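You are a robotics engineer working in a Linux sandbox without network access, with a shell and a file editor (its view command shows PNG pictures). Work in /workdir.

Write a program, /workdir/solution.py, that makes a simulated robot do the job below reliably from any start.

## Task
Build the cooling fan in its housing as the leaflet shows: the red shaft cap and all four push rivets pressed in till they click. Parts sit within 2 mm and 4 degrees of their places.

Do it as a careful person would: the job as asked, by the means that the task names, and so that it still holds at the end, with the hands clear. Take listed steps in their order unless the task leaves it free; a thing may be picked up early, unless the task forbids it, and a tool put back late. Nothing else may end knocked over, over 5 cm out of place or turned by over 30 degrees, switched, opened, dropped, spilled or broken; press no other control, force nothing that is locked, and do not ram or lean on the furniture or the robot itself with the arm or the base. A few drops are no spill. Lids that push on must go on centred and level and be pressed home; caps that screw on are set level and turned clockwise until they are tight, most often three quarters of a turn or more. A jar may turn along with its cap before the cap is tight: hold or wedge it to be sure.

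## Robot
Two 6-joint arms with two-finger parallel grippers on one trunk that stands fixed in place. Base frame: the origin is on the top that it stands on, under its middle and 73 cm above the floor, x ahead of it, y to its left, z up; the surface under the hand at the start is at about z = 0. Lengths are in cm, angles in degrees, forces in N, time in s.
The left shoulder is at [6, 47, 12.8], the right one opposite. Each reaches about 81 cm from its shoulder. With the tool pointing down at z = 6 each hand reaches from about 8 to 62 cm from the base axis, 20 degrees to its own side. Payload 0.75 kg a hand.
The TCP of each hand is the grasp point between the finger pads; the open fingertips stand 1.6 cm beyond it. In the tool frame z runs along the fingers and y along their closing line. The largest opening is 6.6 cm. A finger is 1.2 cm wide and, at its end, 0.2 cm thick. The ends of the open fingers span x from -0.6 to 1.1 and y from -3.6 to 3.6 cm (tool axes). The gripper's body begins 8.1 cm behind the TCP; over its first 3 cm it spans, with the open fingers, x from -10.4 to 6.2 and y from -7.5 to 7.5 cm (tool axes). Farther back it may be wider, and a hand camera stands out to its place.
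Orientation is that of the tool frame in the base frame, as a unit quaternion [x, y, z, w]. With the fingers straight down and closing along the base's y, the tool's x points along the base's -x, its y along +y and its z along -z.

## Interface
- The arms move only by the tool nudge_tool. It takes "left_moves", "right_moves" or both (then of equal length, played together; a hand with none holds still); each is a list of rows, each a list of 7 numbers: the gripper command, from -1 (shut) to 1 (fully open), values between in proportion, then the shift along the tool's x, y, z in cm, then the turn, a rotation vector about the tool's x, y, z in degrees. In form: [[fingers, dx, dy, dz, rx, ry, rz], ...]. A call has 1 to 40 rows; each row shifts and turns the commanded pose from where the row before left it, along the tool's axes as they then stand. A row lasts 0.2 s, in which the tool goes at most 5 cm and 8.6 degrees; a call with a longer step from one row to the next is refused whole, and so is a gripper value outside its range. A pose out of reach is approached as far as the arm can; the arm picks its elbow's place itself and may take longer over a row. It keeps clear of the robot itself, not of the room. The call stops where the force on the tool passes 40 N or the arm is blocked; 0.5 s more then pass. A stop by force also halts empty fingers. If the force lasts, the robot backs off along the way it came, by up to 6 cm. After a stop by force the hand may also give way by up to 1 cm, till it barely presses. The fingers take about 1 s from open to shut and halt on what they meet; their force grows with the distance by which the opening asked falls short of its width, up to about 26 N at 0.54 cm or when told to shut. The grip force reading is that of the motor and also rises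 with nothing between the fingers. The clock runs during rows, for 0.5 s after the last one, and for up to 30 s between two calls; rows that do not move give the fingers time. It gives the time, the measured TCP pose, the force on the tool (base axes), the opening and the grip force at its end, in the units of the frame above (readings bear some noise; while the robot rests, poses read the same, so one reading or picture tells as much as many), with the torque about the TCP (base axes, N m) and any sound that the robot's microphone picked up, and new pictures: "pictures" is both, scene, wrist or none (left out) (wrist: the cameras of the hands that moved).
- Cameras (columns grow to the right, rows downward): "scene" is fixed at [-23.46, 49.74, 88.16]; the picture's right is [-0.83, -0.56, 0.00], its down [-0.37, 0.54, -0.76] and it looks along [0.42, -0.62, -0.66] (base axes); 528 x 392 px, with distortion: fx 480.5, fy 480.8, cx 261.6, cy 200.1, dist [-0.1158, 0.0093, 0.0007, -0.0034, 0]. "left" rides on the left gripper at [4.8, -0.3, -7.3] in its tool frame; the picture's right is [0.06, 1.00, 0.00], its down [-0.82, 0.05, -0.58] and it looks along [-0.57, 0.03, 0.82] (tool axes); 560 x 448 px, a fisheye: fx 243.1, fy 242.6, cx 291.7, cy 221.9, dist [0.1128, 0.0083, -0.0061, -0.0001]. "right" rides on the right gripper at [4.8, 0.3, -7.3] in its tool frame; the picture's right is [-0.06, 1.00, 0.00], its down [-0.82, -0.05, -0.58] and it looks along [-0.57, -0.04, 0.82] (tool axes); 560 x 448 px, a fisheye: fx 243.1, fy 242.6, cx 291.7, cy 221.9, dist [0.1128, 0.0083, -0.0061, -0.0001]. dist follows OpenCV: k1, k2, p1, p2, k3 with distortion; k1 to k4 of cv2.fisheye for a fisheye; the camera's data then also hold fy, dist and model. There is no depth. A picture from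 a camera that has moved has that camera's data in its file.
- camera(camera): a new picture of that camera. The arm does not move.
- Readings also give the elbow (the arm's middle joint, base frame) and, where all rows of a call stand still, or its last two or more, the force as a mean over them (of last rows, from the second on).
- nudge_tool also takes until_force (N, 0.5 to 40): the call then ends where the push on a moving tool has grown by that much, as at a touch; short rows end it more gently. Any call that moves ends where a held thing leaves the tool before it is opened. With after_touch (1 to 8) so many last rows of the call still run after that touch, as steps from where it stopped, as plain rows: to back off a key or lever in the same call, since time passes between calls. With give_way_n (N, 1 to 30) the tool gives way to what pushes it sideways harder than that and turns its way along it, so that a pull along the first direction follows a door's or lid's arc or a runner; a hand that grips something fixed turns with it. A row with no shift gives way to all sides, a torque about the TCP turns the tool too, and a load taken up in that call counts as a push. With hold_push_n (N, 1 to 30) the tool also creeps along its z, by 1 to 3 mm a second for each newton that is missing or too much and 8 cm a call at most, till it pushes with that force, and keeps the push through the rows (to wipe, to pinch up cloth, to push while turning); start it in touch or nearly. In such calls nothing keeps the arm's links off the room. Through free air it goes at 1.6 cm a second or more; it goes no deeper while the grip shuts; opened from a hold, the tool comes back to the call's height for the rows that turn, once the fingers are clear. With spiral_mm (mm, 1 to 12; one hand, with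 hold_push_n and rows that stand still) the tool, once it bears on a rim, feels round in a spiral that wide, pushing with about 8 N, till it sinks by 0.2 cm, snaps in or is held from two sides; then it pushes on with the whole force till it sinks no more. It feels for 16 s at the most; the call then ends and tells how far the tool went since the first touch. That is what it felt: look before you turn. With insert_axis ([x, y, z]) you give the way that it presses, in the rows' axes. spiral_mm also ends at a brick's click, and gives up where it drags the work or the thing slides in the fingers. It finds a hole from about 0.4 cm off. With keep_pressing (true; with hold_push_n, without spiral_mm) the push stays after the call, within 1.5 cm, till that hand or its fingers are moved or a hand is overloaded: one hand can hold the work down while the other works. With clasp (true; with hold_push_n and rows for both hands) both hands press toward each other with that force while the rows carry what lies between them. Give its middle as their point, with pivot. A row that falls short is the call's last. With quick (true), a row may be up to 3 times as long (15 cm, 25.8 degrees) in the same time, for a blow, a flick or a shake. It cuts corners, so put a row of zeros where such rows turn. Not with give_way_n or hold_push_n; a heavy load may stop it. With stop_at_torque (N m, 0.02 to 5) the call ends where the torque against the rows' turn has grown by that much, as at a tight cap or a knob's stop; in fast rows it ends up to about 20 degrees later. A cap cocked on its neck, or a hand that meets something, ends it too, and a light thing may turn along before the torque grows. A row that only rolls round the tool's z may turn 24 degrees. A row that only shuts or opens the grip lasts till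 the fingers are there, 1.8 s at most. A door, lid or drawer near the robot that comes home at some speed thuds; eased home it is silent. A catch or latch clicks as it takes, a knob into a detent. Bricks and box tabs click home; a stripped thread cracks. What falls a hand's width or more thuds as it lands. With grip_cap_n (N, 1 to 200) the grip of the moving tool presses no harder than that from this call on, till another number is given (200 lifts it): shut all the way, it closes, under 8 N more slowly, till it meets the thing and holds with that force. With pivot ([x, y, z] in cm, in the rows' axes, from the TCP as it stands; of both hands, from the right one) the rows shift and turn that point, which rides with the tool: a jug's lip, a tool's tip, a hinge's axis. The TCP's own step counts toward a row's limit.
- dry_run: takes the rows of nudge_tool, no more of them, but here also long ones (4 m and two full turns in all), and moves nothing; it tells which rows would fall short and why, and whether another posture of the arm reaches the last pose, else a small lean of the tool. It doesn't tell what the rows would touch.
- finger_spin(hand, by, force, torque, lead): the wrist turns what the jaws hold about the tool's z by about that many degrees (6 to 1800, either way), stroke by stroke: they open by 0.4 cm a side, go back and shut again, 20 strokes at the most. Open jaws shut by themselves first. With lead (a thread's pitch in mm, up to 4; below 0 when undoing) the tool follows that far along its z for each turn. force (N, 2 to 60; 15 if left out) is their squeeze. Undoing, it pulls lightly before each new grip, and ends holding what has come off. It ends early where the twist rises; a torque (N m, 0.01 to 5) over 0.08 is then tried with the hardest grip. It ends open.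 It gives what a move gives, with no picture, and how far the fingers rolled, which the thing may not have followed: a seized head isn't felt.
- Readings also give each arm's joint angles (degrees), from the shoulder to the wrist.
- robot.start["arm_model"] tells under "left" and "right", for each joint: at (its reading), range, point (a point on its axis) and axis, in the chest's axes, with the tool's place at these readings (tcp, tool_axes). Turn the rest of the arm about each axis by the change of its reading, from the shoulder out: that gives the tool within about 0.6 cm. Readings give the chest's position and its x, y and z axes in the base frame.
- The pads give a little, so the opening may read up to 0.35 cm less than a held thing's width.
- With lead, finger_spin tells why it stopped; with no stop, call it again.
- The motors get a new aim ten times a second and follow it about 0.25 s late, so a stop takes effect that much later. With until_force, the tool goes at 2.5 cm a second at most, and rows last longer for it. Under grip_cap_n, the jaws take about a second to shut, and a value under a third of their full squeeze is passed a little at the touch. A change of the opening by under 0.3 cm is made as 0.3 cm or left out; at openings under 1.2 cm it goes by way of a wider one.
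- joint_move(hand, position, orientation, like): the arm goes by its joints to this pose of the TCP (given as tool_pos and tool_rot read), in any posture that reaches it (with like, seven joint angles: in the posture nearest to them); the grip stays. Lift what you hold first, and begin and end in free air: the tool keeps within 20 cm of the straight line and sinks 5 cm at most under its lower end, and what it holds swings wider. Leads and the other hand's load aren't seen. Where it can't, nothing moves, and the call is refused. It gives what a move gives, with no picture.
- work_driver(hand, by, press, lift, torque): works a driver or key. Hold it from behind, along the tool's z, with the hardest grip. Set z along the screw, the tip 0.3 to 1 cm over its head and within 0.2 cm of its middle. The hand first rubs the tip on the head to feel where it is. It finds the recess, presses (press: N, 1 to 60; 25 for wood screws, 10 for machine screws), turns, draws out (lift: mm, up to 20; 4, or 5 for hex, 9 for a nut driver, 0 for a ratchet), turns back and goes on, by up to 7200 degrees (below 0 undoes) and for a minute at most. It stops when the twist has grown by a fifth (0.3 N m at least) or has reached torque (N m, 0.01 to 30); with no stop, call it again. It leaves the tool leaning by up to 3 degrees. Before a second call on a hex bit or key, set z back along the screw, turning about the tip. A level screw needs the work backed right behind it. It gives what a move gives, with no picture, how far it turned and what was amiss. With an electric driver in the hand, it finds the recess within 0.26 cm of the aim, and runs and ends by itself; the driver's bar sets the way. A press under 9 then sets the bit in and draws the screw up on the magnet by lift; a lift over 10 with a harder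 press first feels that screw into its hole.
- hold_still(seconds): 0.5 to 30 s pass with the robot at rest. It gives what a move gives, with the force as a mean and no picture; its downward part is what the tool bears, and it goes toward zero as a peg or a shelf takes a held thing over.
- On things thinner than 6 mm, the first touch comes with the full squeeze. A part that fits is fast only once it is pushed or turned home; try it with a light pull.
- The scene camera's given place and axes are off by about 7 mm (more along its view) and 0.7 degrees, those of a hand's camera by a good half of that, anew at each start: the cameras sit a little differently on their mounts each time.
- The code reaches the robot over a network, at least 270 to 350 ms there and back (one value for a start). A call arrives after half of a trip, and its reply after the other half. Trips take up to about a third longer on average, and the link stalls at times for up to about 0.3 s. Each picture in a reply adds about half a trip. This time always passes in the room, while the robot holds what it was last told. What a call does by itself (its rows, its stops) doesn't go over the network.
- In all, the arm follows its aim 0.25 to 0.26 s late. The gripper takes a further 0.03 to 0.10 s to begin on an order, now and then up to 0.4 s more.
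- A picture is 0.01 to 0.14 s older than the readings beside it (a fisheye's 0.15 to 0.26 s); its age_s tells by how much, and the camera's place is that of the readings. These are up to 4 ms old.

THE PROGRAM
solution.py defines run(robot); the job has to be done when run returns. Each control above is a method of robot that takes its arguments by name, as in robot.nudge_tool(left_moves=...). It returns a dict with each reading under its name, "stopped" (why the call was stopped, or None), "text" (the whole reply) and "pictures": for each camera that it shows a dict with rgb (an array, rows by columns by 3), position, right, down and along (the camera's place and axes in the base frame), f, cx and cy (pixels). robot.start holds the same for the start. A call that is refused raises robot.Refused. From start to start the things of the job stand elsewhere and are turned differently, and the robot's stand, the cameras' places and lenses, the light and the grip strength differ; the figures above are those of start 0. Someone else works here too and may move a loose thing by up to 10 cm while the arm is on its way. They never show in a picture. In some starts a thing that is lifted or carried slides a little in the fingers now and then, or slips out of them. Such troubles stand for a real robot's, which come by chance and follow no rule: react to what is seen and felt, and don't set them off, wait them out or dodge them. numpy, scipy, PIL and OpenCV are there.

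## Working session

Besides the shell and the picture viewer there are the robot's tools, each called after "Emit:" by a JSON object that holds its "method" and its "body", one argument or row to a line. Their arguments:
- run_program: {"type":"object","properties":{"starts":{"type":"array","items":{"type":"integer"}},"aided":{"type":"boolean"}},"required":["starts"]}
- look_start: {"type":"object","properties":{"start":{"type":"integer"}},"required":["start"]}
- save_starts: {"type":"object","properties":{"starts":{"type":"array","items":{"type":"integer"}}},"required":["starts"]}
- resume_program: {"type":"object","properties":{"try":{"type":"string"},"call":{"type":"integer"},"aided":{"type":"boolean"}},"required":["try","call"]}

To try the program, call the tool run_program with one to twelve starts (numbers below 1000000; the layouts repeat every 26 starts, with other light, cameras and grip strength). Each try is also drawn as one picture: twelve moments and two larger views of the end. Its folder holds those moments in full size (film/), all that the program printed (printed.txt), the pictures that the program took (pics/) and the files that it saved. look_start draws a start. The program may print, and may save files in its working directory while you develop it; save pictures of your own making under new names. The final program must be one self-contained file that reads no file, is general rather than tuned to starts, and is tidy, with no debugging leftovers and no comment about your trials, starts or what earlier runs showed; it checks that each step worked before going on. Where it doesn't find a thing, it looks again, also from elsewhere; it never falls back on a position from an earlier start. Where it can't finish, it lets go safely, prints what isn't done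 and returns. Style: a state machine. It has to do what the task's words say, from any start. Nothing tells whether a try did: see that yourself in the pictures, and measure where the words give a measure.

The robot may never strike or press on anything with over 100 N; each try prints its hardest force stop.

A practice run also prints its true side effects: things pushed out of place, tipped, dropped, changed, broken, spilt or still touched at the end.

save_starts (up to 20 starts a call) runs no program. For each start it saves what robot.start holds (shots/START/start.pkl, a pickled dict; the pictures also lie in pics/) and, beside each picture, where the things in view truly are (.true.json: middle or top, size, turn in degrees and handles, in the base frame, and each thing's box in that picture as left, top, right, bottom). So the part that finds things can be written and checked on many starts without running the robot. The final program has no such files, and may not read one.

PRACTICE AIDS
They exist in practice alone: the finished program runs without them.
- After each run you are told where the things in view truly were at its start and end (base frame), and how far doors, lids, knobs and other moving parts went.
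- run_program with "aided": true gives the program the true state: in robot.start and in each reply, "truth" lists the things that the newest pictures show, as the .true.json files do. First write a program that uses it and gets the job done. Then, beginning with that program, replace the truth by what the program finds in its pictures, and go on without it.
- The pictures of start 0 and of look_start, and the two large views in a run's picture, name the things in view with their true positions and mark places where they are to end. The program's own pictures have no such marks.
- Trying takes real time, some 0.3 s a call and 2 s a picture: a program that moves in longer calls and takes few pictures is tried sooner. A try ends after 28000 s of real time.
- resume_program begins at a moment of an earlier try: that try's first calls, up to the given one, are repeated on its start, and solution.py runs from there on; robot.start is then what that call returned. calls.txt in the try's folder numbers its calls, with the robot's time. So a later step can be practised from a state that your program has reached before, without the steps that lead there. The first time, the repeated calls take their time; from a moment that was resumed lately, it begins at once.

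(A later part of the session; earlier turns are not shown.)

```bash
cd /workdir; cat src/30_models.py src/40_calibration.py
```

```text
# ---------------------------------------------------------------------------
# Shapes of the parts and of the fingers
# ---------------------------------------------------------------------------

HOUSING_HALF = 6.2
HOUSING_TOP = 3.77
BORE_RADIUS = 5.72
HOLE_OFFSET = 5.25
SHAFT_TOP = 4.2
ROTOR_SEAT = 1.0                            # heights of the parts' undersides in the finished fan
CAP_SEAT = 3.55
GUARD_SEAT = 3.48
RIVET_SEAT = 4.05

ROTOR_RADIUS = 5.37
HUB_RADIUS = 2.1
HUB_TOP = 2.4
BLADE_TOP = 1.47
BLADES = 7

GUARD_RADIUS = 5.7
GUARD_TOP = 1.55
EAR_TOP = 0.55
KNOB_RADIUS = 1.7
KNOB_TOP = 2.7

CAP_RADIUS = 0.8
CAP_TOP = 1.1

FLANGE_RADIUS = 0.66
FLANGE_TOP = 0.17
HEAD_RADIUS = 0.61
HEAD_TOP = 0.9
SHANK_RADIUS = 0.225
SHANK_LENGTH = 1.18


def sight_radius(model, eye, z):
    """How far from the axis each edge's line of sight passes through the height z."""
    points = model[:, POINT]
    crossing = points + (eye - points) * ((z - points[:, 2]) / (eye[2] - points[:, 2]))[:, None]
    return np.hypot(crossing[:, 0], crossing[:, 1])


def screened(model, eye, cylinders, beyond=0.0):
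    """Whose line of sight meets one of the (radius, low, high) cylinders; with beyond = 1, also behind the edge."""
    points = model[:, POINT]
    ray = eye - points
    nearest = -(points[:, :2] * ray[:, :2]).sum(1) / ((ray[:, :2] ** 2).sum(1) + 1e-9)
    hit = np.zeros(len(model), bool)
    for radius, low, high in cylinders:
        ends = np.sort((np.array([low + 0.02, high - 0.02]) - points[:, 2:]) / (ray[:, 2:] + 1e-9), axis=1)
        first, last = np.maximum(ends[:, 0], -beyond), np.minimum(ends[:, 1], 1)
        closest = points[:, :2] + ray[:, :2] * np.clip(nearest, first, last)[:, None]
        hit |= (first < last) & (np.linalg.norm(closest, axis=1) < radius - 0.02)
    return hit


def facing(model, eye):
    """Cosine by which each edge's outward side faces the eye."""
    return (model[:, OUTWARD] * unit(eye - model[:, POINT])).sum(1)


def rim(radius, z, count, up, sign, channel):
    """The ring at the upper (up = 1) or lower (up = -1) end of a cylinder."""
    model = ring(radius, z, count, sign, channel)
    model[:, OUTWARD] = unit(model[:, OUTWARD] + up * Z)
    return model


def flanks(eye, lower, upper, count, sign, channel):
    """The two outline edges of a round body between two (radius, z) points of its profile."""
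    toward = unit(eye * [1, 1, 0])
    lean = min(lower[0] / max(np.hypot(eye[0], eye[1]), 1e-6), 1.0)
    sides = [toward * lean + side * np.cross(Z, toward) * np.sqrt(1 - lean ** 2) for side in (1, -1)]
    return np.vstack([segment(out * lower[0] + Z * lower[1], out * upper[0] + Z * upper[1], out, count, sign, channel)
                      for out in sides])


def finger_corners(opening):
    """The near and far inner corners of the +y fingertip, and the two outline edges that run back from it."""
    inner = TIP + Y * opening / 2
    return (inner + X * TIP_HALF_WIDTH, inner - X * TIP_HALF_WIDTH,
            np.array([0.199, 0.443, -1.0]), np.array([-0.352, 0.097, -1.0]))


def finger_edges(view, eye):
    near, far, outer, inner = finger_corners(view.opening)
    back = near + Y * TIP_THICKNESS
    one = np.vstack([segment(near - 0.15 * X, far + 0.15 * X, -Y, 6, 1),
                     segment(far + 0.2 * inner, far + 4.0 * inner, -Y, 20, 1),
                     segment(back + 0.15 * outer, back + 2.6 * outer, Z, 20, 1)])
    return np.vstack([one, moved(one, pose(np.diag([1, -1, 1])))])


def finger_outlines(opening):
    """For each finger, tool-frame points along the border of what it hides from the camera."""
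    near, far, outer, inner = finger_corners(opening)
    back = near + Y * TIP_THICKNESS
    shoulder = back + 3.6 * outer
    border = np.vstack([shoulder + np.outer([30, 12, 8, 5, 3, 1.5], Y), back + np.outer(np.linspace(3.6, 0, 5), outer),
                        near, far + np.outer(np.linspace(0, 13, 9), inner), far + 13 * inner + 30 * Y])
    return border, border * [1, -1, 1]


HOUSING_SIDES = fourfold(segment([HOUSING_HALF, -4.3, HOUSING_TOP], [HOUSING_HALF, 4.3, HOUSING_TOP], X, 18, 0))
HOUSING_HOLES = fourfold(ring(0.21, HOUSING_TOP, 10, 1, centre=(HOLE_OFFSET, HOLE_OFFSET)))
HOUSING_FEET = fourfold(segment([HOUSING_HALF, -5.6, 0], [HOUSING_HALF, 5.6, 0], X, 14, 0))
BORE_RIM = ring(BORE_RADIUS, HOUSING_TOP, 84, 1)
BORE_INSIDE = np.vstack([ring(BORE_RADIUS, 0, 48, 0), ring(1.85, 0.8, 24, -1, RED)])


def frame_edges(view, eye):
    """The housing's outside, in sight whatever has been put into it."""
    return np.vstack([HOUSING_SIDES, HOUSING_HOLES, BORE_RIM, HOUSING_FEET[facing(HOUSING_FEET, eye) > 0.15]])


def housing_edges(view, eye):
    inside = BORE_INSIDE[sight_radius(BORE_INSIDE, eye, HOUSING_TOP) < BORE_RADIUS - 0.2]
    return np.vstack([frame_edges(view, eye), inside])


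def blade_edge(radius, angle, z, side):
    """An edge of a blade: its tip (side 0), or the edge that leads (1) or trails (-1)."""
    out = np.c_[np.cos(np.radians(angle)), np.sin(np.radians(angle)), 0 * angle]
    points = out * np.reshape(radius, (-1, 1)) + Z * np.reshape(z, (-1, 1))
    return edges(points, unit(np.gradient(points, axis=0)), side * np.cross(Z, out) if side else out, 1, GREY)


def blade_outlines():
    across, inward = np.linspace(0.08, 0.92, 9), np.linspace(0.06, 0.5, 4)
    radius, sweep = ROTOR_RADIUS - 3.37 * inward, -16.8 * inward + 5.4 * inward ** 2
    blade = np.vstack([blade_edge(ROTOR_RADIUS, -39.2 * across, BLADE_TOP - 1.12 * across - 0.16 * across ** 2, 0),
                       blade_edge(radius, sweep, BLADE_TOP, 1), blade_edge(radius, sweep - 39.2, 0.19, -1)])
    return np.vstack([moved(blade, turn(Z * 360 * k / BLADES)) for k in range(BLADES)])


BLADE_EDGES = blade_outlines()
HUB_RIM = ring(HUB_RADIUS, HUB_TOP, 40, 0)
HUB_BORE = ring(0.41, HUB_TOP, 20, 1)


def rotor_edges(view, eye):
    return np.vstack([HUB_RIM, HUB_BORE, BLADE_EDGES[~screened(BLADE_EDGES, eye, [(HUB_RADIUS + 0.1, 0, HUB_TOP)])]])


def hub_edges(view, eye):
    """What stands out of the rotor in the dark of the housing."""
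    return HUB_RIM


def ear_outlines():
    shoulder = [7.42, 0.93, EAR_TOP]
    half = np.vstack([segment([6.0, 0.66, EAR_TOP], shoulder, Y, 5, -1, BLUE),
                      segment(shoulder, [8.35, 0, EAR_TOP], unit(X + Y), 4, -1, BLUE)])
    ear = moved(np.vstack([half, moved(half, pose(np.diag([1, -1, 1])))]), turn(Z * 45))
    return fourfold(ear, ring(0.26, EAR_TOP, 8, 1, centre=(HOLE_OFFSET, HOLE_OFFSET)))


EAR_EDGES = ear_outlines()
GUARD_RIM = ring(GUARD_RADIUS, GUARD_TOP, 64, -1, BLUE)
SPOKE = np.vstack([segment([2.4, 0.13 * side, GUARD_TOP], [5.3, 0.13 * side, GUARD_TOP], Y * side, 4, -1)
                   for side in (1, -1)])
GRILLE_EDGES = np.vstack([fourfold(SPOKE, moved(SPOKE, turn(Z * 45))), ring(5.43, GUARD_TOP, 32, 1, BLUE),
                          ring(KNOB_RADIUS, KNOB_TOP, 28, -1)])


def guard_edges(view, eye):
    return np.vstack([EAR_EDGES[~screened(EAR_EDGES, eye, [(GUARD_RADIUS + 0.1, 0, GUARD_TOP)])],
                      GUARD_RIM[facing(GUARD_RIM, eye) < 0.1],
                      GRILLE_EDGES[~screened(GRILLE_EDGES, eye, [(KNOB_RADIUS, GUARD_TOP, KNOB_TOP)])]])


def guarded_edges(view, eye):
    """The housing with the guard on it."""
    return moved(guard_edges(view, eye - Z * GUARD_SEAT), shift(z=GUARD_SEAT))


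CAP_RIMS = np.vstack([rim(CAP_RADIUS - 0.01, 0.02, 32, -1, -1, RED), rim(CAP_RADIUS - 0.03, CAP_TOP - 0.03, 32, 1, -1, RED)])
CAP_BORE = ring(0.42, 0, 20, 1, RED)


def cap_edges(view, eye):
    outline = CAP_RIMS[~screened(CAP_RIMS, eye, [(CAP_RADIUS - 0.02, 0.02, CAP_TOP - 0.03)], 1)]
    sides = flanks(eye, (CAP_RADIUS, 0.1), (CAP_RADIUS, CAP_TOP - 0.1), 4, -1, RED)
    return np.vstack([outline, sides, CAP_BORE] if unit(eye)[2] < -0.3 else [outline, sides])


RIVET_BODY = [(FLANGE_RADIUS, 0, FLANGE_TOP), (HEAD_RADIUS - 0.03, 0, HEAD_TOP - 0.04), (SHANK_RADIUS, -0.87, 0)]
FLANGE_UNDERSIDE = rim(FLANGE_RADIUS, 0, 24, -1, 0, CREAM)
HEAD_RIMS = np.vstack([rim(FLANGE_RADIUS, FLANGE_TOP, 24, 1, -1, CREAM),
                       rim(HEAD_RADIUS - 0.03, HEAD_TOP - 0.04, 24, 1, -1, CREAM)])


def rivet_edges(view, eye):
    sides = np.vstack([flanks(eye, (HEAD_RADIUS, FLANGE_TOP + 0.05), (HEAD_RADIUS, HEAD_TOP - 0.1), 5, -1, CREAM),
                       flanks(eye, (SHANK_RADIUS, -0.87), (SHANK_RADIUS, -0.05), 6, -1, CREAM),
                       flanks(eye, (0.08, -SHANK_LENGTH), (SHANK_RADIUS, -0.87), 3, -1, CREAM)])
    return np.vstack([FLANGE_UNDERSIDE[~screened(FLANGE_UNDERSIDE, eye, RIVET_BODY, float(eye[2] > -1.5))],
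                      HEAD_RIMS[~screened(HEAD_RIMS, eye, RIVET_BODY, 1)], sides[~screened(sides, eye, RIVET_BODY)]])


HEAD_FACE = ring(HEAD_RADIUS - 0.03, HEAD_TOP - 0.03, 40, -1)


def head_edges(view, eye):
    """The far rim of an upright rivet's head, which stands out against whatever is behind it."""
    return HEAD_FACE[HEAD_FACE[:, OUTWARD] @ unit(eye * [1, 1, 0]) < 0.3]


# ---------------------------------------------------------------------------
# Where the hand and its camera truly are
# ---------------------------------------------------------------------------

JOINT_SPREAD = np.array([0.05, 1.0, 1.0, 3.0, 3.0, 3.0])
MOUNT_SPREAD = np.array([0.4, 0.4, 0.4, 0.4, 0.4, 0.4])
READING_NOISE = np.array([0.04, 0.04, 0.04, 0.1, 0.1, 0.1])


def whitener(information, noise):
    """Matrix that scales a pose error to standard deviations."""
    covariance = np.linalg.inv(information + 1e-3 * np.eye(6)) + np.diag(np.square(noise))
    return np.linalg.inv(np.linalg.cholesky(covariance))


class Calibration:
    """Errors of the joint readings and of the camera's mount, learnt from the fingers and the housing."""

    def __init__(self, arm, given_mount):
        self.arm = arm
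        self.given_mount = given_mount
        self.mount = given_mount
        self.offsets = np.zeros(6)
        self.finger_fit = None
        self.sightings = []

    def read_joints(self, view):
        return self.arm.joints(view.read_pose @ inverse(self.given_mount))

    def tool(self, joints):
        return self.arm.tool(joints + self.offsets)

    def joints(self, tools):
        return self.arm.joints(tools) - self.offsets

    def place(self, view):
        """Give a view its true camera pose and mask the fingers in it."""
        view.tool = self.tool(self.read_joints(view))
        view.camera = view.tool @ self.mount
        view.hidden = view.blind
        for outline in finger_outlines(view.opening):
            view.cover(view.pixels(carry(inverse(self.mount), outline)))
        return view

    def learn_fingers(self, views):
        """Fix the mount by the outline of the fingers; False if it is not found."""
        mounts = [self.mount] * len(views)
        starts = best_guesses(views[0], finger_edges, [shift(*step * unit(TIP - self.mount[:3, 3]))
                                                       for step in np.arange(-0.9, 1.0, 0.3)],
                              24, 3, self.mount, unmasked=True)
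        fits = [fit_pose(views, finger_edges, start, [1, 1, 1, 0.4, 0.4, 0.4], (5, 4, 3, 2, 2), np.eye(4), mounts, True)
                for start in starts]
        best = max(fits, key=lambda fit: fit.matched)
        if not best.good(0.5, 60):
            return False
        self.finger_fit = (inverse(self.mount) @ best.pose, whitener(best.information, [0.01] * 3 + [0.15] * 3))
        self.mount = inverse(self.finger_fit[0])
        return True

    def add_sighting(self, view, fit):
        """Learn from a fit of the housing, forgetting earlier sightings if it has been moved since."""
        self.sightings.append((self.read_joints(view), inverse(view.camera) @ fit.pose,
                               whitener(fit.information, READING_NOISE)))
        housing, misfit = self._solve(fit.pose)
        while misfit > 7 and len(self.sightings) > 1:
            del self.sightings[0]
            housing, misfit = self._solve(fit.pose)
        return housing

    def _solve(self, housing):
        def residuals(values):
            mount = displaced(self.given_mount, values[6:12])
            standing = placed(values[12], values[13], 0, values[14])
            parts = [values[:6] / JOINT_SPREAD, values[6:12] / MOUNT_SPREAD,
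                     self.finger_fit[1] @ difference(mount @ self.finger_fit[0], np.eye(4))]
            for joints, seen, weight in self.sightings:
                parts.append(weight @ difference(self.arm.tool(joints + values[:6]) @ mount @ seen, standing))
            return np.concatenate(parts)

        start = np.r_[self.offsets, difference(self.mount, self.given_mount), housing[:2, 3], heading(housing[:3, 0])]
        result = least_squares(residuals, start, loss="soft_l1", f_scale=2.0, max_nfev=20)
        self.offsets = result.x[:6]
        self.mount = displaced(self.given_mount, result.x[6:12])
        misfit = np.linalg.norm(result.fun[18:].reshape(-1, 6), axis=1).max()
        return placed(result.x[12], result.x[13], 0, result.x[14]), misfit
```

```bash
cd /workdir; cat src/50_hand.py src/60_room.py src/70_plan.py
```

```text
# ---------------------------------------------------------------------------
# Moving the right hand
# ---------------------------------------------------------------------------

FRICTION_PLAY = np.array([0.27, 0.63, 0.52, 0.15, 0.15, 0.25])     # degrees that a joint trails its aim
SAG_AT_REST = np.array([0.0, 0.3, -0.62, 0.0, 0.0, 0.0])
SAG_PER_LEVER = np.array([0.0, 0.027, 0.0, 0.06, 0.03, 0.0])       # degrees for each cm of the hand's lever
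JOINT_STIFFNESS = np.array([43.0, 265.0, 227.0, 10.4, 37.1, 10.4])  # N m / rad
HAND_MASS_CENTRE = np.array([0.0, 0.0, -12.0])
MAX_ROWS = 40


class Trouble(Exception):
    """A step cannot go on as planned."""


def read_pose(reply):
    return pose(Rotation.from_quat(reply["right_tool_rot"]).as_matrix(), reply["right_tool_pos"])


class Hand:
    """Takes the hand to true poses, allowing for the joints' friction, sag and reading errors."""

    def __init__(self, robot):
        start = robot.start
        self.robot = robot
        self.arm = Arm(start["chest position"]
                       + np.array(start["arm_model"]["right"]["point"][1]) @ np.array(start["chest axes"]))
        camera = View(start["pictures"]["right"], FULL_OPENING).read_pose
        self.calibration = Calibration(self.arm, inverse(read_pose(start)) @ camera)
        self.opening = FULL_OPENING
        self.extra_trail = np.zeros((2, 6))
        self.clicks = 0
        self._note(start)
        self.aim = self.joints

    def _note(self, reply):
        self.reply = reply
        self.joints = self.arm.joints(read_pose(reply))
        self.width = reply["right_grip_width"]
        self.support = reply["right_ft_force"][2]
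        self.clicks += any(sound in reply["text"] for sound in ("snap", "click"))

    @property
    def tool(self):
        return self.calibration.tool(self.joints)

    def _trail(self, joints, sense):
        """By how much the aims must lead joints that turn in this sense (-1 to 1 each)."""
        lever = np.degrees(self.arm.jacobian(joints, HAND_MASS_CENTRE)[2])
        learnt = self.extra_trail[0] * (1 - sense) / 2 + self.extra_trail[1] * (1 + sense) / 2
        return SAG_AT_REST + SAG_PER_LEVER * lever + FRICTION_PLAY * sense + learnt

    def _rows(self, aims):
        tools = [self.arm.tool(aim) for aim in (self.aim, *aims)]
        steps = [inverse(before) @ after for before, after in zip(tools, tools[1:])]
        fingers = float(np.clip(2 * self.opening / FULL_OPENING - 1, -1, 1))
        return [[fingers, *step[:3, 3].tolist(), *rotation_vector(step[:3, :3]).tolist()] for step in steps]

    def _subdivided(self, start, path, pace):
        """The path in steps of at most pace cm and 2 * pace degrees."""
        steps = []
        for before, after in zip((start, *path), path):
            rate = self.arm.jacobian((before + after) / 2) @ (after - before)
            count = int(max(np.linalg.norm(rate[:3]), np.linalg.norm(rate[3:]) / 2,
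                            np.abs(after - before).max() / 3) / pace) + 1
            steps.extend(np.linspace(before, after, count + 1)[1:])
        return np.array(steps)

    def _send(self, aims, pictures="none", **options):
        aims = self._subdivided(self.aim, aims, 3.6)
        for first in range(0, len(aims), MAX_ROWS):
            part = aims[first:first + MAX_ROWS]
            self._note(self.robot.nudge_tool(right_moves=self._rows(part), pictures=pictures, **options))
            self.aim = part[-1]
            if self.reply["stopped"] or "short by" in self.reply["text"]:
                self.aim = self.joints
                raise Trouble(self.reply["stopped"] or "a move fell short")

    def take_aim(self):
        """Tell the arm, in free air, an aim that is known in the base frame; rows only shift that aim."""
        aim = self.joints + self._trail(self.joints, np.zeros(6))
        tool = self.arm.tool(aim)
        self._note(self.robot.joint_move(hand="right", position=tool[:3, 3].tolist(),
                                         orientation=Rotation.from_matrix(tool[:3, :3]).as_quat().tolist()))
        self.aim = aim

    def _aims(self, path, pace):
        path = self._subdivided(self.joints, path, pace)
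        senses = np.clip(np.diff(path, axis=0, prepend=[self.joints]) / 0.04, -1, 1)
        return np.array([joints + self._trail(joints, sense) for joints, sense in zip(path, senses)]), senses[-1]

    def can_follow(self, path):
        """Whether the robot lets the arm go along this path of joint readings."""
        aims = self._aims(path, 3.0)[0]
        sample = aims[np.unique(np.linspace(0, len(aims) - 1, MAX_ROWS).round().astype(int))]
        return "fall short" not in self.robot.dry_run(right_moves=self._rows(sample))["text"]

    def follow(self, path, pace=3.0, free=True):
        """Go along a path of joint readings; a move through free air refines the friction estimate."""
        aims, sense = self._aims(path, pace)
        self._send([*aims, aims[-1]])
        if free:
            miss = np.clip(path[-1] - self.joints, -0.5, 0.5)
            self.extra_trail += miss * np.array([0.4 - 0.2 * sense, 0.4 + 0.2 * sense]) * np.abs(sense)
            self.extra_trail = np.clip(self.extra_trail, -0.6, 0.6)

    def line(self, start, target):
        """Joint readings along the straight line between two true poses."""
        step = difference(target, start)
        count = int(np.linalg.norm(step[:3]) / 1.5 + np.linalg.norm(step[3:]) / 5) + 1
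        path = self.calibration.joints(np.array([displaced(start, step * (k + 1) / count) for k in range(count)]))
        if np.isnan(path).any():
            raise Trouble("a pose is out of reach")
        return path

    def glide(self, target, pace=1.0, free=True):
        self.follow(self.line(self.tool, target), pace, free)

    def settle(self, target, point=TIP, aside=0.06, upright=0.15, tries=6):
        """Correct the pose until a point that rides with the tool is where the target puts it."""
        for _ in range(tries):
            miss = carry(target, point) - carry(self.tool, point)
            askew = np.linalg.norm(difference(target, self.tool)[3:]) > 0.8
            if not askew and np.linalg.norm(miss[:2]) < aside and abs(miss[2]) < upright:
                break
            self.glide(target if askew else shift(*miss * [1, 1, abs(miss[2]) > upright / 2]) @ self.tool)

    def bear(self, start, force, point):
        """Add a downward force (N) at a point to the aim start, with nothing sideways."""
        torques = -force * np.degrees(self.arm.jacobian(self.joints, point)[2]) / 100
        aim = start + np.degrees(torques / JOINT_STIFFNESS)
        self._send([*np.linspace(self.aim, aim, 5)[1:], aim])

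    def grip(self, opening):
        self.opening = opening
        self._send([self.aim] * 2)

    def look(self):
        self._send([self.aim], pictures="wrist")
        return self.calibration.place(View(self.reply["pictures"]["right"], max(self.width, 0)))


# ---------------------------------------------------------------------------
# Keeping clear of things, and choosing poses that the arm can take
# ---------------------------------------------------------------------------

JOINT_LOW = np.array([-20.0, -60.0, 36.0, -165.0, 18.0, -168.0])
JOINT_HIGH = np.array([76.0, 66.0, 165.0, 165.0, 120.0, 168.0])
SIDE_ROOM = 10.5                            # the arm keeps within this much to the right of its shoulder


class Solid:
    """A prism that reaches down from its top; its plan is a rectangle with rounded corners, and maybe a bore."""

    def __init__(self, where, half_x, half_y, top, rounding=0.0, bore=None):
        self.where = where
        self.to_local = inverse(where)
        self.core = np.array([half_x, half_y]) - rounding
        self.top = top
        self.rounding = rounding
        self.bore = bore

    def corners(self):
        half_x, half_y = self.core + self.rounding
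        return carry(self.where, lattice([-half_x, half_x], [-half_y, half_y], [0, self.top]))

    def distance(self, points):
        local = carry(self.to_local, points)
        x, y, up = np.abs(local[..., 0]) - self.core[0], np.abs(local[..., 1]) - self.core[1], local[..., 2] - self.top
        aside = np.hypot(np.maximum(x, 0), np.maximum(y, 0)) + np.minimum(np.maximum(x, y), 0) - self.rounding
        if self.bore is not None:
            aside = np.maximum(aside, self.bore - np.hypot(local[..., 0], local[..., 1]))
        return np.hypot(np.maximum(aside, 0), np.maximum(up, 0)) + np.minimum(np.maximum(aside, up), 0)


def post(where, radius, top):
    return Solid(where, radius, radius, top, radius)


CLUTTER = Solid(np.eye(4), 500, 500, 3.2)   # stands for loose things that may have been moved


def lattice(xs, ys, zs):
    return np.stack(np.meshgrid(xs, ys, zs), -1).reshape(-1, 3)


def hand_points(opening):
    """Points on the outside of the fingers, the gripper's body and the wrist, in the tool frame."""
    fingers = [lattice([TIP[0] - TIP_HALF_WIDTH - 0.352 * back, TIP[0], TIP[0] + TIP_HALF_WIDTH + 0.2 * back],
                       np.array([-1, 1]) * (opening / 2 + TIP_THICKNESS + 0.443 * back), [TIP[2] - back])
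               for back in (0, 0.6, 1.3, 2.2, 3.3, 4.6, 6.2, 8.0)]
    return np.vstack([*fingers, lattice([-3.5, 3.0], np.linspace(-7.5, 7.5, 7), [-8.1, -11]),
                      lattice([6.2], [-2, 0, 2], [-8.1, -11]), lattice([-7, -10.4], [-2.5, 0, 2.5], [-9.4, -13]),
                      lattice([-3.5, 3.5], [-3.5, 3.5], [-15, -19, -23])])


def clearance(tools, opening, solids, load=None):
    """Room, beyond a margin that grows toward the wrist, between the hand at each pose and the solids."""
    points = hand_points(opening)
    margins = np.minimum(0.1 + 0.09 * (TIP[2] - points[:, 2]), 1.2)
    if load is not None:
        points, margins = np.vstack([points, load]), np.r_[margins, np.zeros(len(load))]
    placed_points = points @ np.swapaxes(tools[:, :3, :3], 1, 2) + tools[:, None, :3, 3]
    return np.min([(solid.distance(placed_points) - margins).min(1) for solid in solids], axis=0)


def elbow_room(joints):
    """How far the upper arm, when it leans back, stays inside the room at the side."""
    swing, lean = np.radians(joints[..., 0]), np.radians(joints[..., 1])
    return SIDE_ROOM + UPPER_ARM[2] * np.sin(lean) * np.sin(swing) - 3 * np.abs(np.sin(swing)) - 4 * np.cos(swing)


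def leeway(joints):
    """How far each joint, and the elbow, is inside its limits; negative out of reach."""
    inside = np.minimum(joints - JOINT_LOW, JOINT_HIGH - joints)
    return np.nan_to_num(np.concatenate([inside, elbow_room(joints)[..., None]], -1), nan=-99)


def strain(joints):
    """Cost of postures, rising toward the limits and the stretched arm and wrist; infinite beyond them."""
    inside = leeway(joints)
    cost = (np.maximum(1 - inside / [3, 8, 25, 20, 22, 25, 2], 0) ** 2).sum(-1) + 0.2 * (joints[..., 5] / 180) ** 2
    return np.where(inside.min(-1) < 0, np.inf, cost)


def awkwardness(calibration, tools, opening, solids, wanted, load=None):
    """Cost of tool poses: the arm's strain, and how far they fall short of the room wanted."""
    cost = strain(calibration.joints(tools))
    possible = np.isfinite(cost)
    if possible.any():
        room = clearance(tools[possible], opening, solids, load)
        cost[possible] += np.where(room < -0.25, np.inf, 4 * np.maximum(1 - room / wanted, 0) ** 3)
    return cost


def raised(calibration, joints, level, pull):
    """The posture with the fingertips at least at a level, drawn toward the middle of the arm's reach."""
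    tool = calibration.tool(joints)
    rise = max(level - carry(tool, TIP)[2], 0)
    outward = (carry(tool, -WRIST_TO_TCP * Z) - calibration.arm.shoulder) * [1, 1, 0]
    drawn = unit(outward) * np.clip(36 - np.linalg.norm(outward), -pull * rise, pull * rise)
    return calibration.joints(shift(*drawn + Z * rise) @ tool)


def routes(calibration, start, end, opening, solids, load=None):
    """Paths of joint readings, lowest first, that keep clear of the solids but for their two ends."""
    for level, pull in ((0, 0), (6, 0), (9, 0), (9, 0.8), (12, 0), (12, 0.8), (16, 0.8), (21, 0.8), (26, 0.8)):
        corners = np.array([start, raised(calibration, start, level, pull), raised(calibration, end, level, pull), end])
        if leeway(corners[1:3]).min() < min(leeway(start).min() - 1, -4):
            continue
        path = np.vstack([np.linspace(a, b, int(np.abs(b - a).max() / 2) + 2) for a, b in zip(corners, corners[1:])])
        tools = np.array([calibration.tool(joints) for joints in path])
        room = clearance(tools, opening, solids, load)
        needed = [room[k] - 0.15 + 0.25 * np.linalg.norm(tools[:, :3, 3] - tools[k, :3, 3], axis=1) for k in (0, -1)]
        elbow = elbow_room(path)
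        if (room >= np.minimum(np.min(needed, axis=0), 1.5)).all() and elbow.min() >= min(elbow[0], 0) - 0.3:
            yield corners[np.r_[False, np.abs(np.diff(corners, axis=0)).max(1) > 1e-6] | [False, False, False, True]]


# ---------------------------------------------------------------------------
# Finding things on the table
# ---------------------------------------------------------------------------

CELL = 0.15
PLAN_XS = np.arange(-6, 62, CELL)
PLAN_YS = np.arange(-57, 55, CELL)
REACH = 72.0
BOARD_WIDTH = 42.0
BOARD_HEIGHT = 29.7
BOARD_SLOPE = 63.4
SLAB_TOP = 1.6
PAD_LOAD_TOP = 5.4
SWEEP_RADIUS = 11.0
SWEEP_HEIGHTS = np.arange(0.6, 8.3, 0.35)


def overlook(view, points):
    """How well a view shows points: best from near by and straight above."""
    ray = view.camera[:3, 3] - points
    distance = np.linalg.norm(ray, axis=-1)
    return (np.maximum(ray[..., 2], 0) / distance) ** 12 * (25 / distance) ** 4


def best_views(views, point, count):
    around = point + lattice([-0.9, 0, 0.9], [-0.9, 0, 0.9], [0])
    return sorted(views, key=lambda view: -overlook(view, point) * view.sees(around).mean() ** 8)[:count]


def conceal(views, solids):
    """Mark what the solids hide in the views."""
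    for view, solid in product(views, solids):
        corners = solid.corners()
        points = np.linspace(corners[:, None], corners[None], 9).reshape(-1, 3)
        pixels = np.clip(view.project(points), -300, 900).astype(np.float32)
        view.cover(cv2.convexHull(pixels)[:, 0], 1)


def blurred(image, width):
    return cv2.GaussianBlur(image, (0, 0), width / CELL)


def cell_position(row, column):
    return np.array([PLAN_XS[0] + CELL * row, PLAN_YS[0] + CELL * column])


class Plan:
    """The table from above, pieced together from views."""

    def __init__(self, views, shoulder, z=0.6):
        self.grid = np.stack(np.broadcast_arrays(PLAN_XS[:, None], PLAN_YS[None, :], z), -1)
        self.in_reach = np.linalg.norm(self.grid[..., :2] - shoulder[:2], axis=-1) < REACH
        total, weight = 0, 0
        for view in views:
            colour, clear = view.plan(self.grid)
            share = clear * overlook(view, self.grid)
            total, weight = total + colour * share[..., None], weight + share
        self.seen = weight > 1e-7
        colour = np.where(self.seen[..., None], total / np.maximum(weight, 1e-7)[..., None], 1).astype(np.float32)
        red, green, blue = np.moveaxis(colour, -1, 0)
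        level = colour.mean(-1)
        self.darkness = -np.log(level + 0.1)
        self.gleam = cv2.morphologyEx(blurred(np.log(colour.min(-1) + 0.1), 0.12), cv2.MORPH_TOPHAT,
                                      cv2.getStructuringElement(cv2.MORPH_ELLIPSE, (int(1.5 / CELL) | 1,) * 2))
        self.blueness = (blue - red) / (level + 0.3)
        self.redness = (red - np.maximum(green, blue)) / (level + 0.3)

    def outside(self, solids, margin):
        """Cells that were seen and lie clear of the solids."""
        clear = self.seen.copy()
        for solid in solids:
            clear &= solid.distance(self.grid) > margin
        return clear

    def spots(self, feature, radius, around, solids, count):
        """Places where a feature, over a disc, most exceeds its values on a circle round it."""
        soft = blurred(feature, 0.15 * around)
        angles = np.radians(np.arange(0, 360, 30))
        steps = np.round(around / CELL * np.c_[np.cos(angles), np.sin(angles)]).astype(int)
        surround = np.sort([np.roll(soft, step, (0, 1)) for step in steps], axis=0)[-4]
        score = np.where(self.outside(solids, 0.0) & self.in_reach, blurred(feature, radius / 2) - surround, 0)
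        peaks = np.argwhere((score == ndimage.maximum_filter(score, int(2 * around / CELL))) & (score > 0.04))
        return [cell_position(*peak) for peak in sorted(peaks, key=lambda peak: -score[tuple(peak)])[:count]]

    def boards(self):
        """The leaflets, by their lower edges: long straight steps from the table up to warm white paper."""
        paper = blurred(np.clip(-self.blueness, -0.1, 0.1) * 4 - np.clip(self.darkness, -0.5, 0.1), 0.2)
        reach = int(0.45 / CELL)
        step = np.tanh((np.roll(paper, -reach, 0) - np.roll(paper, reach, 0)) / 0.25)
        step *= ndimage.minimum_filter(self.seen, 4 * reach)
        found = []
        for _ in range(2):
            options = []
            for slant in np.tan(np.radians(np.arange(-14, 14.1, 0.5))):
                shear = np.array([[1, 0, 0], [-slant, 1, slant * len(PLAN_YS) / 2]])
                sheared = cv2.warpAffine(step, shear, step.shape[::-1], flags=cv2.INTER_LINEAR | cv2.WARP_INVERSE_MAP)
                score = ndimage.uniform_filter1d(sheared - 0.3, int(BOARD_WIDTH / CELL), axis=1, mode="constant", cval=-0.3)
                row, column = np.unravel_index(score.argmax(), score.shape)
                options.append((score.max(), *cell_position(shear[1] @ [column, row, 1], column), slant))
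            score, x, y, slant = max(options)
            if score < 0:
                break
            found.append(board(placed(x - 0.3, y, 0, np.degrees(np.arctan(slant)))))
            step[:, np.abs(PLAN_YS - y) < BOARD_WIDTH / 2 + 1] = 0
        return found

    def boxes(self, solids):
        """Solids round the slate-grey racks and pads, and round what may stand on the wide ones."""
        clear = self.outside(solids, 0.8)
        ground = cv2.resize(ndimage.percentile_filter(self.darkness[::10, ::10], 30, size=19), self.darkness.shape[::-1])
        tint = blurred(self.blueness, 0.2)
        slate = clear & (self.darkness > ground + 0.27) & (tint > np.median(tint[clear & self.in_reach]) + 0.027)
        slate = slate.astype(np.uint8)
        for operation, size in ((cv2.MORPH_OPEN, 0.7), (cv2.MORPH_CLOSE, 4.0), (cv2.MORPH_OPEN, 2.2)):
            slate = cv2.morphologyEx(slate, operation, np.ones((int(size / CELL) | 1,) * 2))
        found = []
        for outline in cv2.findContours(slate, cv2.RETR_EXTERNAL, cv2.CHAIN_APPROX_SIMPLE)[0]:
            middle, size, angle = cv2.minAreaRect(outline[..., ::-1].copy())
            where, half = placed(*cell_position(*middle), 0, angle), np.array(size) * CELL / 2
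            if half.max() > 2.5:
                found.append(Solid(where, *half - 0.1, SLAB_TOP))
            if half.min() > 3:
                found.append(Solid(where, *half - 1.1, PAD_LOAD_TOP))
        return found


def board(foot):
    """A leaflet that leans back from its lower edge."""
    return Solid(foot @ turn(Y * -BOARD_SLOPE) @ shift(BOARD_HEIGHT / 2), BOARD_HEIGHT / 2, BOARD_WIDTH / 2, 0)


def search(views, model, guesses, window, spread, reaches=(4, 3, 2, 2)):
    """The best fit near any of the guessed poses."""
    starts = [start for view in views[:3] for start in best_guesses(view, model, guesses, window)]
    fits = [fit_pose(views, model, start, spread, reaches, stray=0.01 if len(views) == 1 else 1.5) for start in starts]
    return max(fits, key=lambda fit: fit.merit)


def in_sight(view, point, solids):
    """Whether neither the fingers nor the solids that the point lies clear of hide it."""
    ray = np.linspace(point, view.camera[:3, 3], 60)
    return view.sees(point) and all(solid.distance(ray).min() > 0 for solid in solids if solid.distance(point) > 0)


def sweep(views, mark, centre):
    """The points in space near a centre round which the views show a level ring, the clearest first."""
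    radius, sign, channel, least = mark
    steps = np.arange(-SWEEP_RADIUS - radius, SWEEP_RADIUS + radius, CELL)
    grid = np.stack(np.meshgrid(centre[0] + steps, centre[1] + steps, SWEEP_HEIGHTS, indexing="ij"), -1)
    votes, voters = 0, 0
    for view in views:
        index = view.indices(view.project(grid))
        image = view.channels[channel] / ndimage.gaussian_filter(0.3 + 0.7 * view.channels[GREY], 3)
        image, clear = ndimage.gaussian_filter(image, 1)[index], ~view.hidden[index]
        slope_x, slope_y = np.gradient(ndimage.gaussian_filter(image, (0.6, 0.6, 0)), axis=(0, 1))
        for x, y, _ in ring(1, 0, 16, 0)[:, POINT].tolist():
            across, along = slope_x * x + slope_y * y, slope_x * y - slope_y * x
            vote = (sign * across if sign else np.abs(across) - np.abs(along)) / np.hypot(np.hypot(across, along), 0.04)
            back = -round(radius * x / CELL), -round(radius * y / CELL)
            votes, voters = votes + np.roll(vote * clear, back, (0, 1)), voters + np.roll(clear, back, (0, 1))
    score = votes / (voters + 24)
    best = score.max(2)
    peaks = np.argwhere((best == ndimage.maximum_filter(best, int(1.6 / CELL))) & (best > least))
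    peaks = sorted(map(tuple, peaks), key=lambda peak: -best[peak])
    globals().update(SC=[round(float(best[p]),2) for p in peaks]) #DBG
    return [grid[peak][score[peak].argmax()] for peak in peaks]
```

```bash
cd /workdir; cat src/75_parts.py
```

```text
# ---------------------------------------------------------------------------
# The loose parts: how each is recognised, held and fitted
# ---------------------------------------------------------------------------

ANY_WIDTH = (0.25, 2.4)
LEANS = range(-30, 51, 10)


@dataclass(frozen=True, eq=False)
class Grip:
    tool: np.ndarray                    # the tool's pose
    opening: float
    widths: tuple                       # between which the fingers read when they hold the part
    cost: float = 0.0
    fits: bool = True                   # whether the part can be put into the fan in this grip
    lie: Optional[np.ndarray] = None    # the pose in which it lays the part down, if that is not its rest

    def at(self, frame):
        return replace(self, tool=frame @ self.tool)


@dataclass(frozen=True, eq=False)
class Part:
    name: str
    edges: Callable                     # its edge model
    body: tuple                         # (x, y, radius, low, high) of the cylinders that stand for it
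    middle: float                       # the height on its axis by which it is tracked
    tilts: tuple                        # in which it can lie on the table; the first is its rest
    spins: Sequence                     # turns about its axis that look different
    spot: tuple                         # the plan's feature that sets it off, its radius and that of its surround
    mark: tuple                         # radius, sign, channel and least clearness of an outline round its middle
    grips: Sequence                     # for the part at rest over the origin
    held_edges: Callable                # what is seen of it in the hand
    play: tuple                         # how far it may lie from where it is expected in the hand
    seated_edges: Callable              # what is seen of it in the fan
    seat: float                         # the height of its underside in the finished fan
    seat_turns: Sequence                # the turns in which it fits there
    lifts: tuple                        # heights over the seat at which it is lined up
    steps: tuple                        # heights over the seat by which it is let down
    slack: float                        # the height over the seat under which it has gone in
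    release: float                      # the opening that lets go of it in the fan
    small: bool = False                 # the small parts tumble when they fall, and click when they are home

    @cached_property
    def cylinders(self):
        return [np.vstack([ring(radius, z, 24, 0, centre=(x, y))[:, POINT] for z in ends])
                for x, y, radius, *ends in self.body]

    @cached_property
    def outline(self):
        return np.vstack(self.cylinders)

    @cached_property
    def rest(self):
        return self.lying(self.tilts[0])

    def lying(self, tilt):
        """Its pose on the plane z = 0, with its middle over the origin and its top tilted toward -x."""
        tilted = turn(Y * -tilt) @ shift(z=-self.middle)
        return shift(z=-carry(tilted, self.outline)[:, 2].min()) @ tilted

    def poses(self, tilt):
        """The ways in which it can lie like that, turned about the vertical and about its own axis."""
        directions = range(0, 360, 15 if self.small else 45) if 0 < tilt < 180 else (0,)
        lie = self.lying(tilt)
        return [turn(Z * direction) @ lie @ turn(Z * spin) for direction, spin in product(directions, self.spins)]


def round_grips(height, opening, width):
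    """Grips across an upright round part; the steeply leaning ones only serve to fetch it from beside the robot."""
    return [Grip(tool_at([0, 0, height + max(abs(lean) - 24, 0) / 150], yaw, lean), opening,
                 (width - 0.35, width + 0.35), (lean / 20) ** 2, fits=abs(lean) <= 24)
            for yaw, lean in product(range(0, 360, 15), (0, 8, 16, 24, 32, 40, 48, -8, -16, -24, -32))]


def tip_depth(height, opening, lean, roll=0):
    """How far the fingertips can go beyond a point at this height without touching the ground."""
    low = TIP_HALF_WIDTH * np.sin(np.radians(abs(lean))) + opening / 2 * np.sin(np.radians(abs(roll)))
    return (height - 0.12 - low) / np.cos(np.radians(lean))


def rivet_grips():
    """Grips that fetch a rivet out of a narrow place: across its head or its flange, or from end to end."""
    kinds = [(0, 0, 2.2, (-15, 0, 15), 0.0), (0, 0, 2.5, (-30, 30), 0.6), (0, 0, 2.5, (-45, 45), 1.0),
             (0.5, 0, 2.2, (-15, 0, 15), 0.4), *((0.59, y, 2.9, (90,), 1.2 + abs(y)) for y in (0, 0.2, -0.2))]
    grips = []
    for x, y, opening, yaws, cost in kinds:
        for yaw, back, lean, roll in product(yaws, (0, 180), LEANS, (0, 7, 14, -7, -14)):
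            depth = tip_depth(FLANGE_RADIUS, opening, lean, roll)
            if depth > (0.28 if yaw == 90 else 0.2):
                tool = tool_at([x, y, FLANGE_RADIUS], yaw + back, lean, roll) @ shift(z=depth)
                grips.append(Grip(tool, opening, ANY_WIDTH, cost + (lean / 25) ** 2 + (roll / 12) ** 2, fits=False))
    return grips


def righting_grips(part, tilt):
    """Grips across a small part that has tumbled; by leaning the other way the hand lays it nearer to its rest."""
    lying, opening = part.lying(tilt), part.grips[0].opening
    middle = carry(lying, Z * part.middle)
    tips = TIP + np.outer([-1, 1], X * TIP_HALF_WIDTH) + 0.12 * Z
    grips = []
    for yaw, lean in product(range(0, 360, 15), LEANS):
        beyond = shift(z=min(tip_depth(middle[2], opening, lean), 0.35))
        tool = tool_at(middle, yaw, lean) @ beyond
        held = inverse(tool) @ lying
        if abs(held[1, 2]) > 0.3:
            continue
        lays = [tool_at([0, 0, 0], 0, other) @ beyond for other in LEANS]
        costs = [(angle_between((lay @ held)[:3, 2], Z) - part.tilts[0]) ** 2 / 900 + (other / 50) ** 2
                 for lay, other in zip(lays, LEANS)]
        lay = lays[np.argmin(costs)]
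        lowest = carry(lay, np.vstack([carry(held, part.outline), tips]))[:, 2].min()
        lie = placed(0, 0, -lowest, -heading(-(lay @ held)[:3, 2])) @ lay @ held
        cost = min(costs) + (lean / 50) ** 2 + 9 * held[1, 2] ** 2
        grips.append(Grip(tool, opening, ANY_WIDTH, cost, fits=False, lie=lie))
    return grips


LEANING_GRIP = Grip(tool_at([0.07, 0, 0.58], 0, 54), 2.2, (1.0, 1.45))     # from behind a rivet's head
HOLES = [(HOLE_OFFSET * x, HOLE_OFFSET * y) for x, y in product((1, -1), repeat=2)]

ROTOR = Part(
    name="rotor", edges=rotor_edges, body=((0, 0, ROTOR_RADIUS, 0, BLADE_TOP), (0, 0, HUB_RADIUS, 0, HUB_TOP)),
    middle=HUB_TOP, tilts=(0,), spins=range(-25, 26, 5), spot=("darkness", 4.5, 6.5), mark=(HUB_RADIUS, 0, GREY, 0.15),
    grips=round_grips(1.8, 5.6, 4.08), held_edges=rotor_edges, play=(0.3, 0.1, 0.3, 2, 4, 2),
    seated_edges=hub_edges, seat=ROTOR_SEAT, seat_turns=range(0, 360, 15),
    lifts=(4.1, 3.6), steps=(3.1, 2.7, 2.2, 1.0, 0.4, 0.0, -0.25), slack=0.45, release=5.2)
CAP = Part(
    name="shaft cap", edges=cap_edges, body=((0, 0, CAP_RADIUS, 0, CAP_TOP),),
    middle=CAP_TOP / 2, tilts=(0, 90, 180), spins=(0,), spot=("redness", 0.7, 1.5), mark=(CAP_RADIUS, -1, RED, 0.42),
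    grips=round_grips(0.35, 2.6, 1.5), held_edges=cap_edges, play=(0.2, 0.1, 0.1, 0.5, 1.5, 0.1),
    seated_edges=cap_edges, seat=CAP_SEAT, seat_turns=range(0, 360, 15),
    lifts=(1.5, 1.05), steps=(0.7, 0.35, 0.1), slack=0.45, release=2.6, small=True)
GUARD = Part(
    name="finger guard", edges=guard_edges,
    body=((0, 0, GUARD_RADIUS, 0, GUARD_TOP), (0, 0, KNOB_RADIUS, 0, KNOB_TOP),
          *((x, y, 1.0, 0, EAR_TOP) for x, y in HOLES)),
    middle=KNOB_TOP, tilts=(0,), spins=range(-44, 45, 4), spot=("blueness", 5.0, 7.5), mark=(KNOB_RADIUS, -1, BLUE, 0.15),
    grips=round_grips(1.95, 5.0, 3.16), held_edges=guard_edges, play=(0.3, 0.1, 0.3, 2, 4, 2),
    seated_edges=guard_edges, seat=GUARD_SEAT, seat_turns=range(0, 360, 90),
    lifts=(1.8, 1.3), steps=(0.9, 0.6, 0.3, 0.0, -0.3), slack=0.25, release=4.4)
RIVET = Part(
    name="push rivet", edges=rivet_edges,
    body=((0, 0, FLANGE_RADIUS, 0, HEAD_TOP), (0, 0, SHANK_RADIUS, -SHANK_LENGTH, 0)),
    middle=HEAD_TOP / 2, tilts=(90, 180), spins=(0,), spot=("gleam", 0.5, 1.3), mark=(HEAD_RADIUS, -1, CREAM, 0.42),
    grips=rivet_grips(), held_edges=head_edges, play=(0.3, 0.2, 0.01, 0.01, 0.01, 0.01),
    seated_edges=head_edges, seat=RIVET_SEAT, seat_turns=range(0, 360, 4),
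    lifts=(1.9, 1.5), steps=(1.1, 0.8, 0.5, 0.3), slack=0.85, release=1.9, small=True)
STEPS = [ROTOR, CAP, GUARD] + [RIVET] * len(HOLES)


class Thing:
    """A loose part: flat on the table or, after a fall, in any pose."""

    def __init__(self, part, where, share=1.0):
        self.part = part
        self.share = share
        self.put(where)

    def put(self, where, settle=False):
        """Note its pose; with settle, the pose on the table that it will fall into from there."""
        part, middle = self.part, carry(where, Z * self.part.middle)
        tilt = angle_between(where[:3, 2], Z)
        stable = min(part.tilts, key=lambda other: abs(other - tilt))
        height = middle[2] - carry(part.lying(stable), Z * part.middle)[2]
        self.flat = settle or (height < 0.4 and abs(tilt - stable) < (15 if part.small else 3))
        self.tilt = stable if self.flat else tilt
        lie = part.lying(self.tilt)
        ground = np.clip(height, -0.12, 0.12) if self.flat else middle[2] - carry(lie, Z * part.middle)[2]
        self.place = placed(*middle[:2], ground, heading(-where[:3, 2] if 0 < self.tilt < 180 else where[:3, 0]))
        self.pose = self.place @ lie if self.flat or part.small else where

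    def solids(self):
        found = []
        for cylinder in self.part.cylinders:
            points = carry(inverse(self.place) @ self.pose, cylinder)
            low, high = points.min(0), points.max(0)
            half = (high - low)[:2] / 2
            rounding = half.min() * max(abs(self.pose[2, 2]), 0.3)
            found.append(Solid(self.place @ shift(*low[:2] + half), *half, high[2], rounding))
        return found

    def grips(self):
        if self.part.small and abs(self.tilt - self.part.tilts[0]) > 15:
            return [grip.at(self.place) for grip in righting_grips(self.part, self.tilt)]
        frame = self.pose @ inverse(self.part.rest)
        return [grip.at(frame) for grip in self.part.grips]

    def sight(self, view):
        """Its fit in a view from near by."""
        if self.flat:
            return locate(self.part, [view], self.place, 16)
        return search([view], self.part.edges, [self.pose], 16, (1, 1, 0.1, 3, 3, 3))


def locate(part, views, place, window):
    """The best fit of a part that lies flat on the table near a place."""
    reaches = (4, 3, 2, 2) if window > 5 else (3, 2, 2)
    fits = [search(views, part.edges, [place @ lie for lie in part.poses(tilt)], window,
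                   (1, 1, 0.12, 0.7, 0.7, 12), reaches) for tilt in part.tilts]
    return max(fits, key=lambda fit: fit.merit)


def hunt(part, views, centre, solids):
    """Fits of the parts of one kind that lie near a centre in any pose, the best first."""
    poses = [pose(lie[:3, :3]) @ shift(z=-part.middle)
             for tilt in (range(0, 181, 20) if part.small else (0, 12, 24, 38)) for lie in part.poses(tilt)]
    fits = []
    for point in sweep(views, part.mark, centre)[:6]:
        clear = [view for view in best_views(views, point, len(views)) if in_sight(view, point, solids)]
        if len(clear) < 2:
            continue
        for window in (10, 4):
            fit = search(clear, part.edges, [shift(*point) @ guess for guess in poses], window,
                         (0.5, 0.5, 0.5, 15, 15, 15), (6, 4, 3, 2, 2))
            point = carry(fit.pose, Z * part.middle)
        if point[2] < part.middle + 1:
            flat = locate(part, clear, placed(*point[:2]), 8)
            fit = flat if flat.share > fit.share - 0.12 else fit
        fits.append(fit)
    return sorted(fits, key=lambda fit: -fit.share)
```

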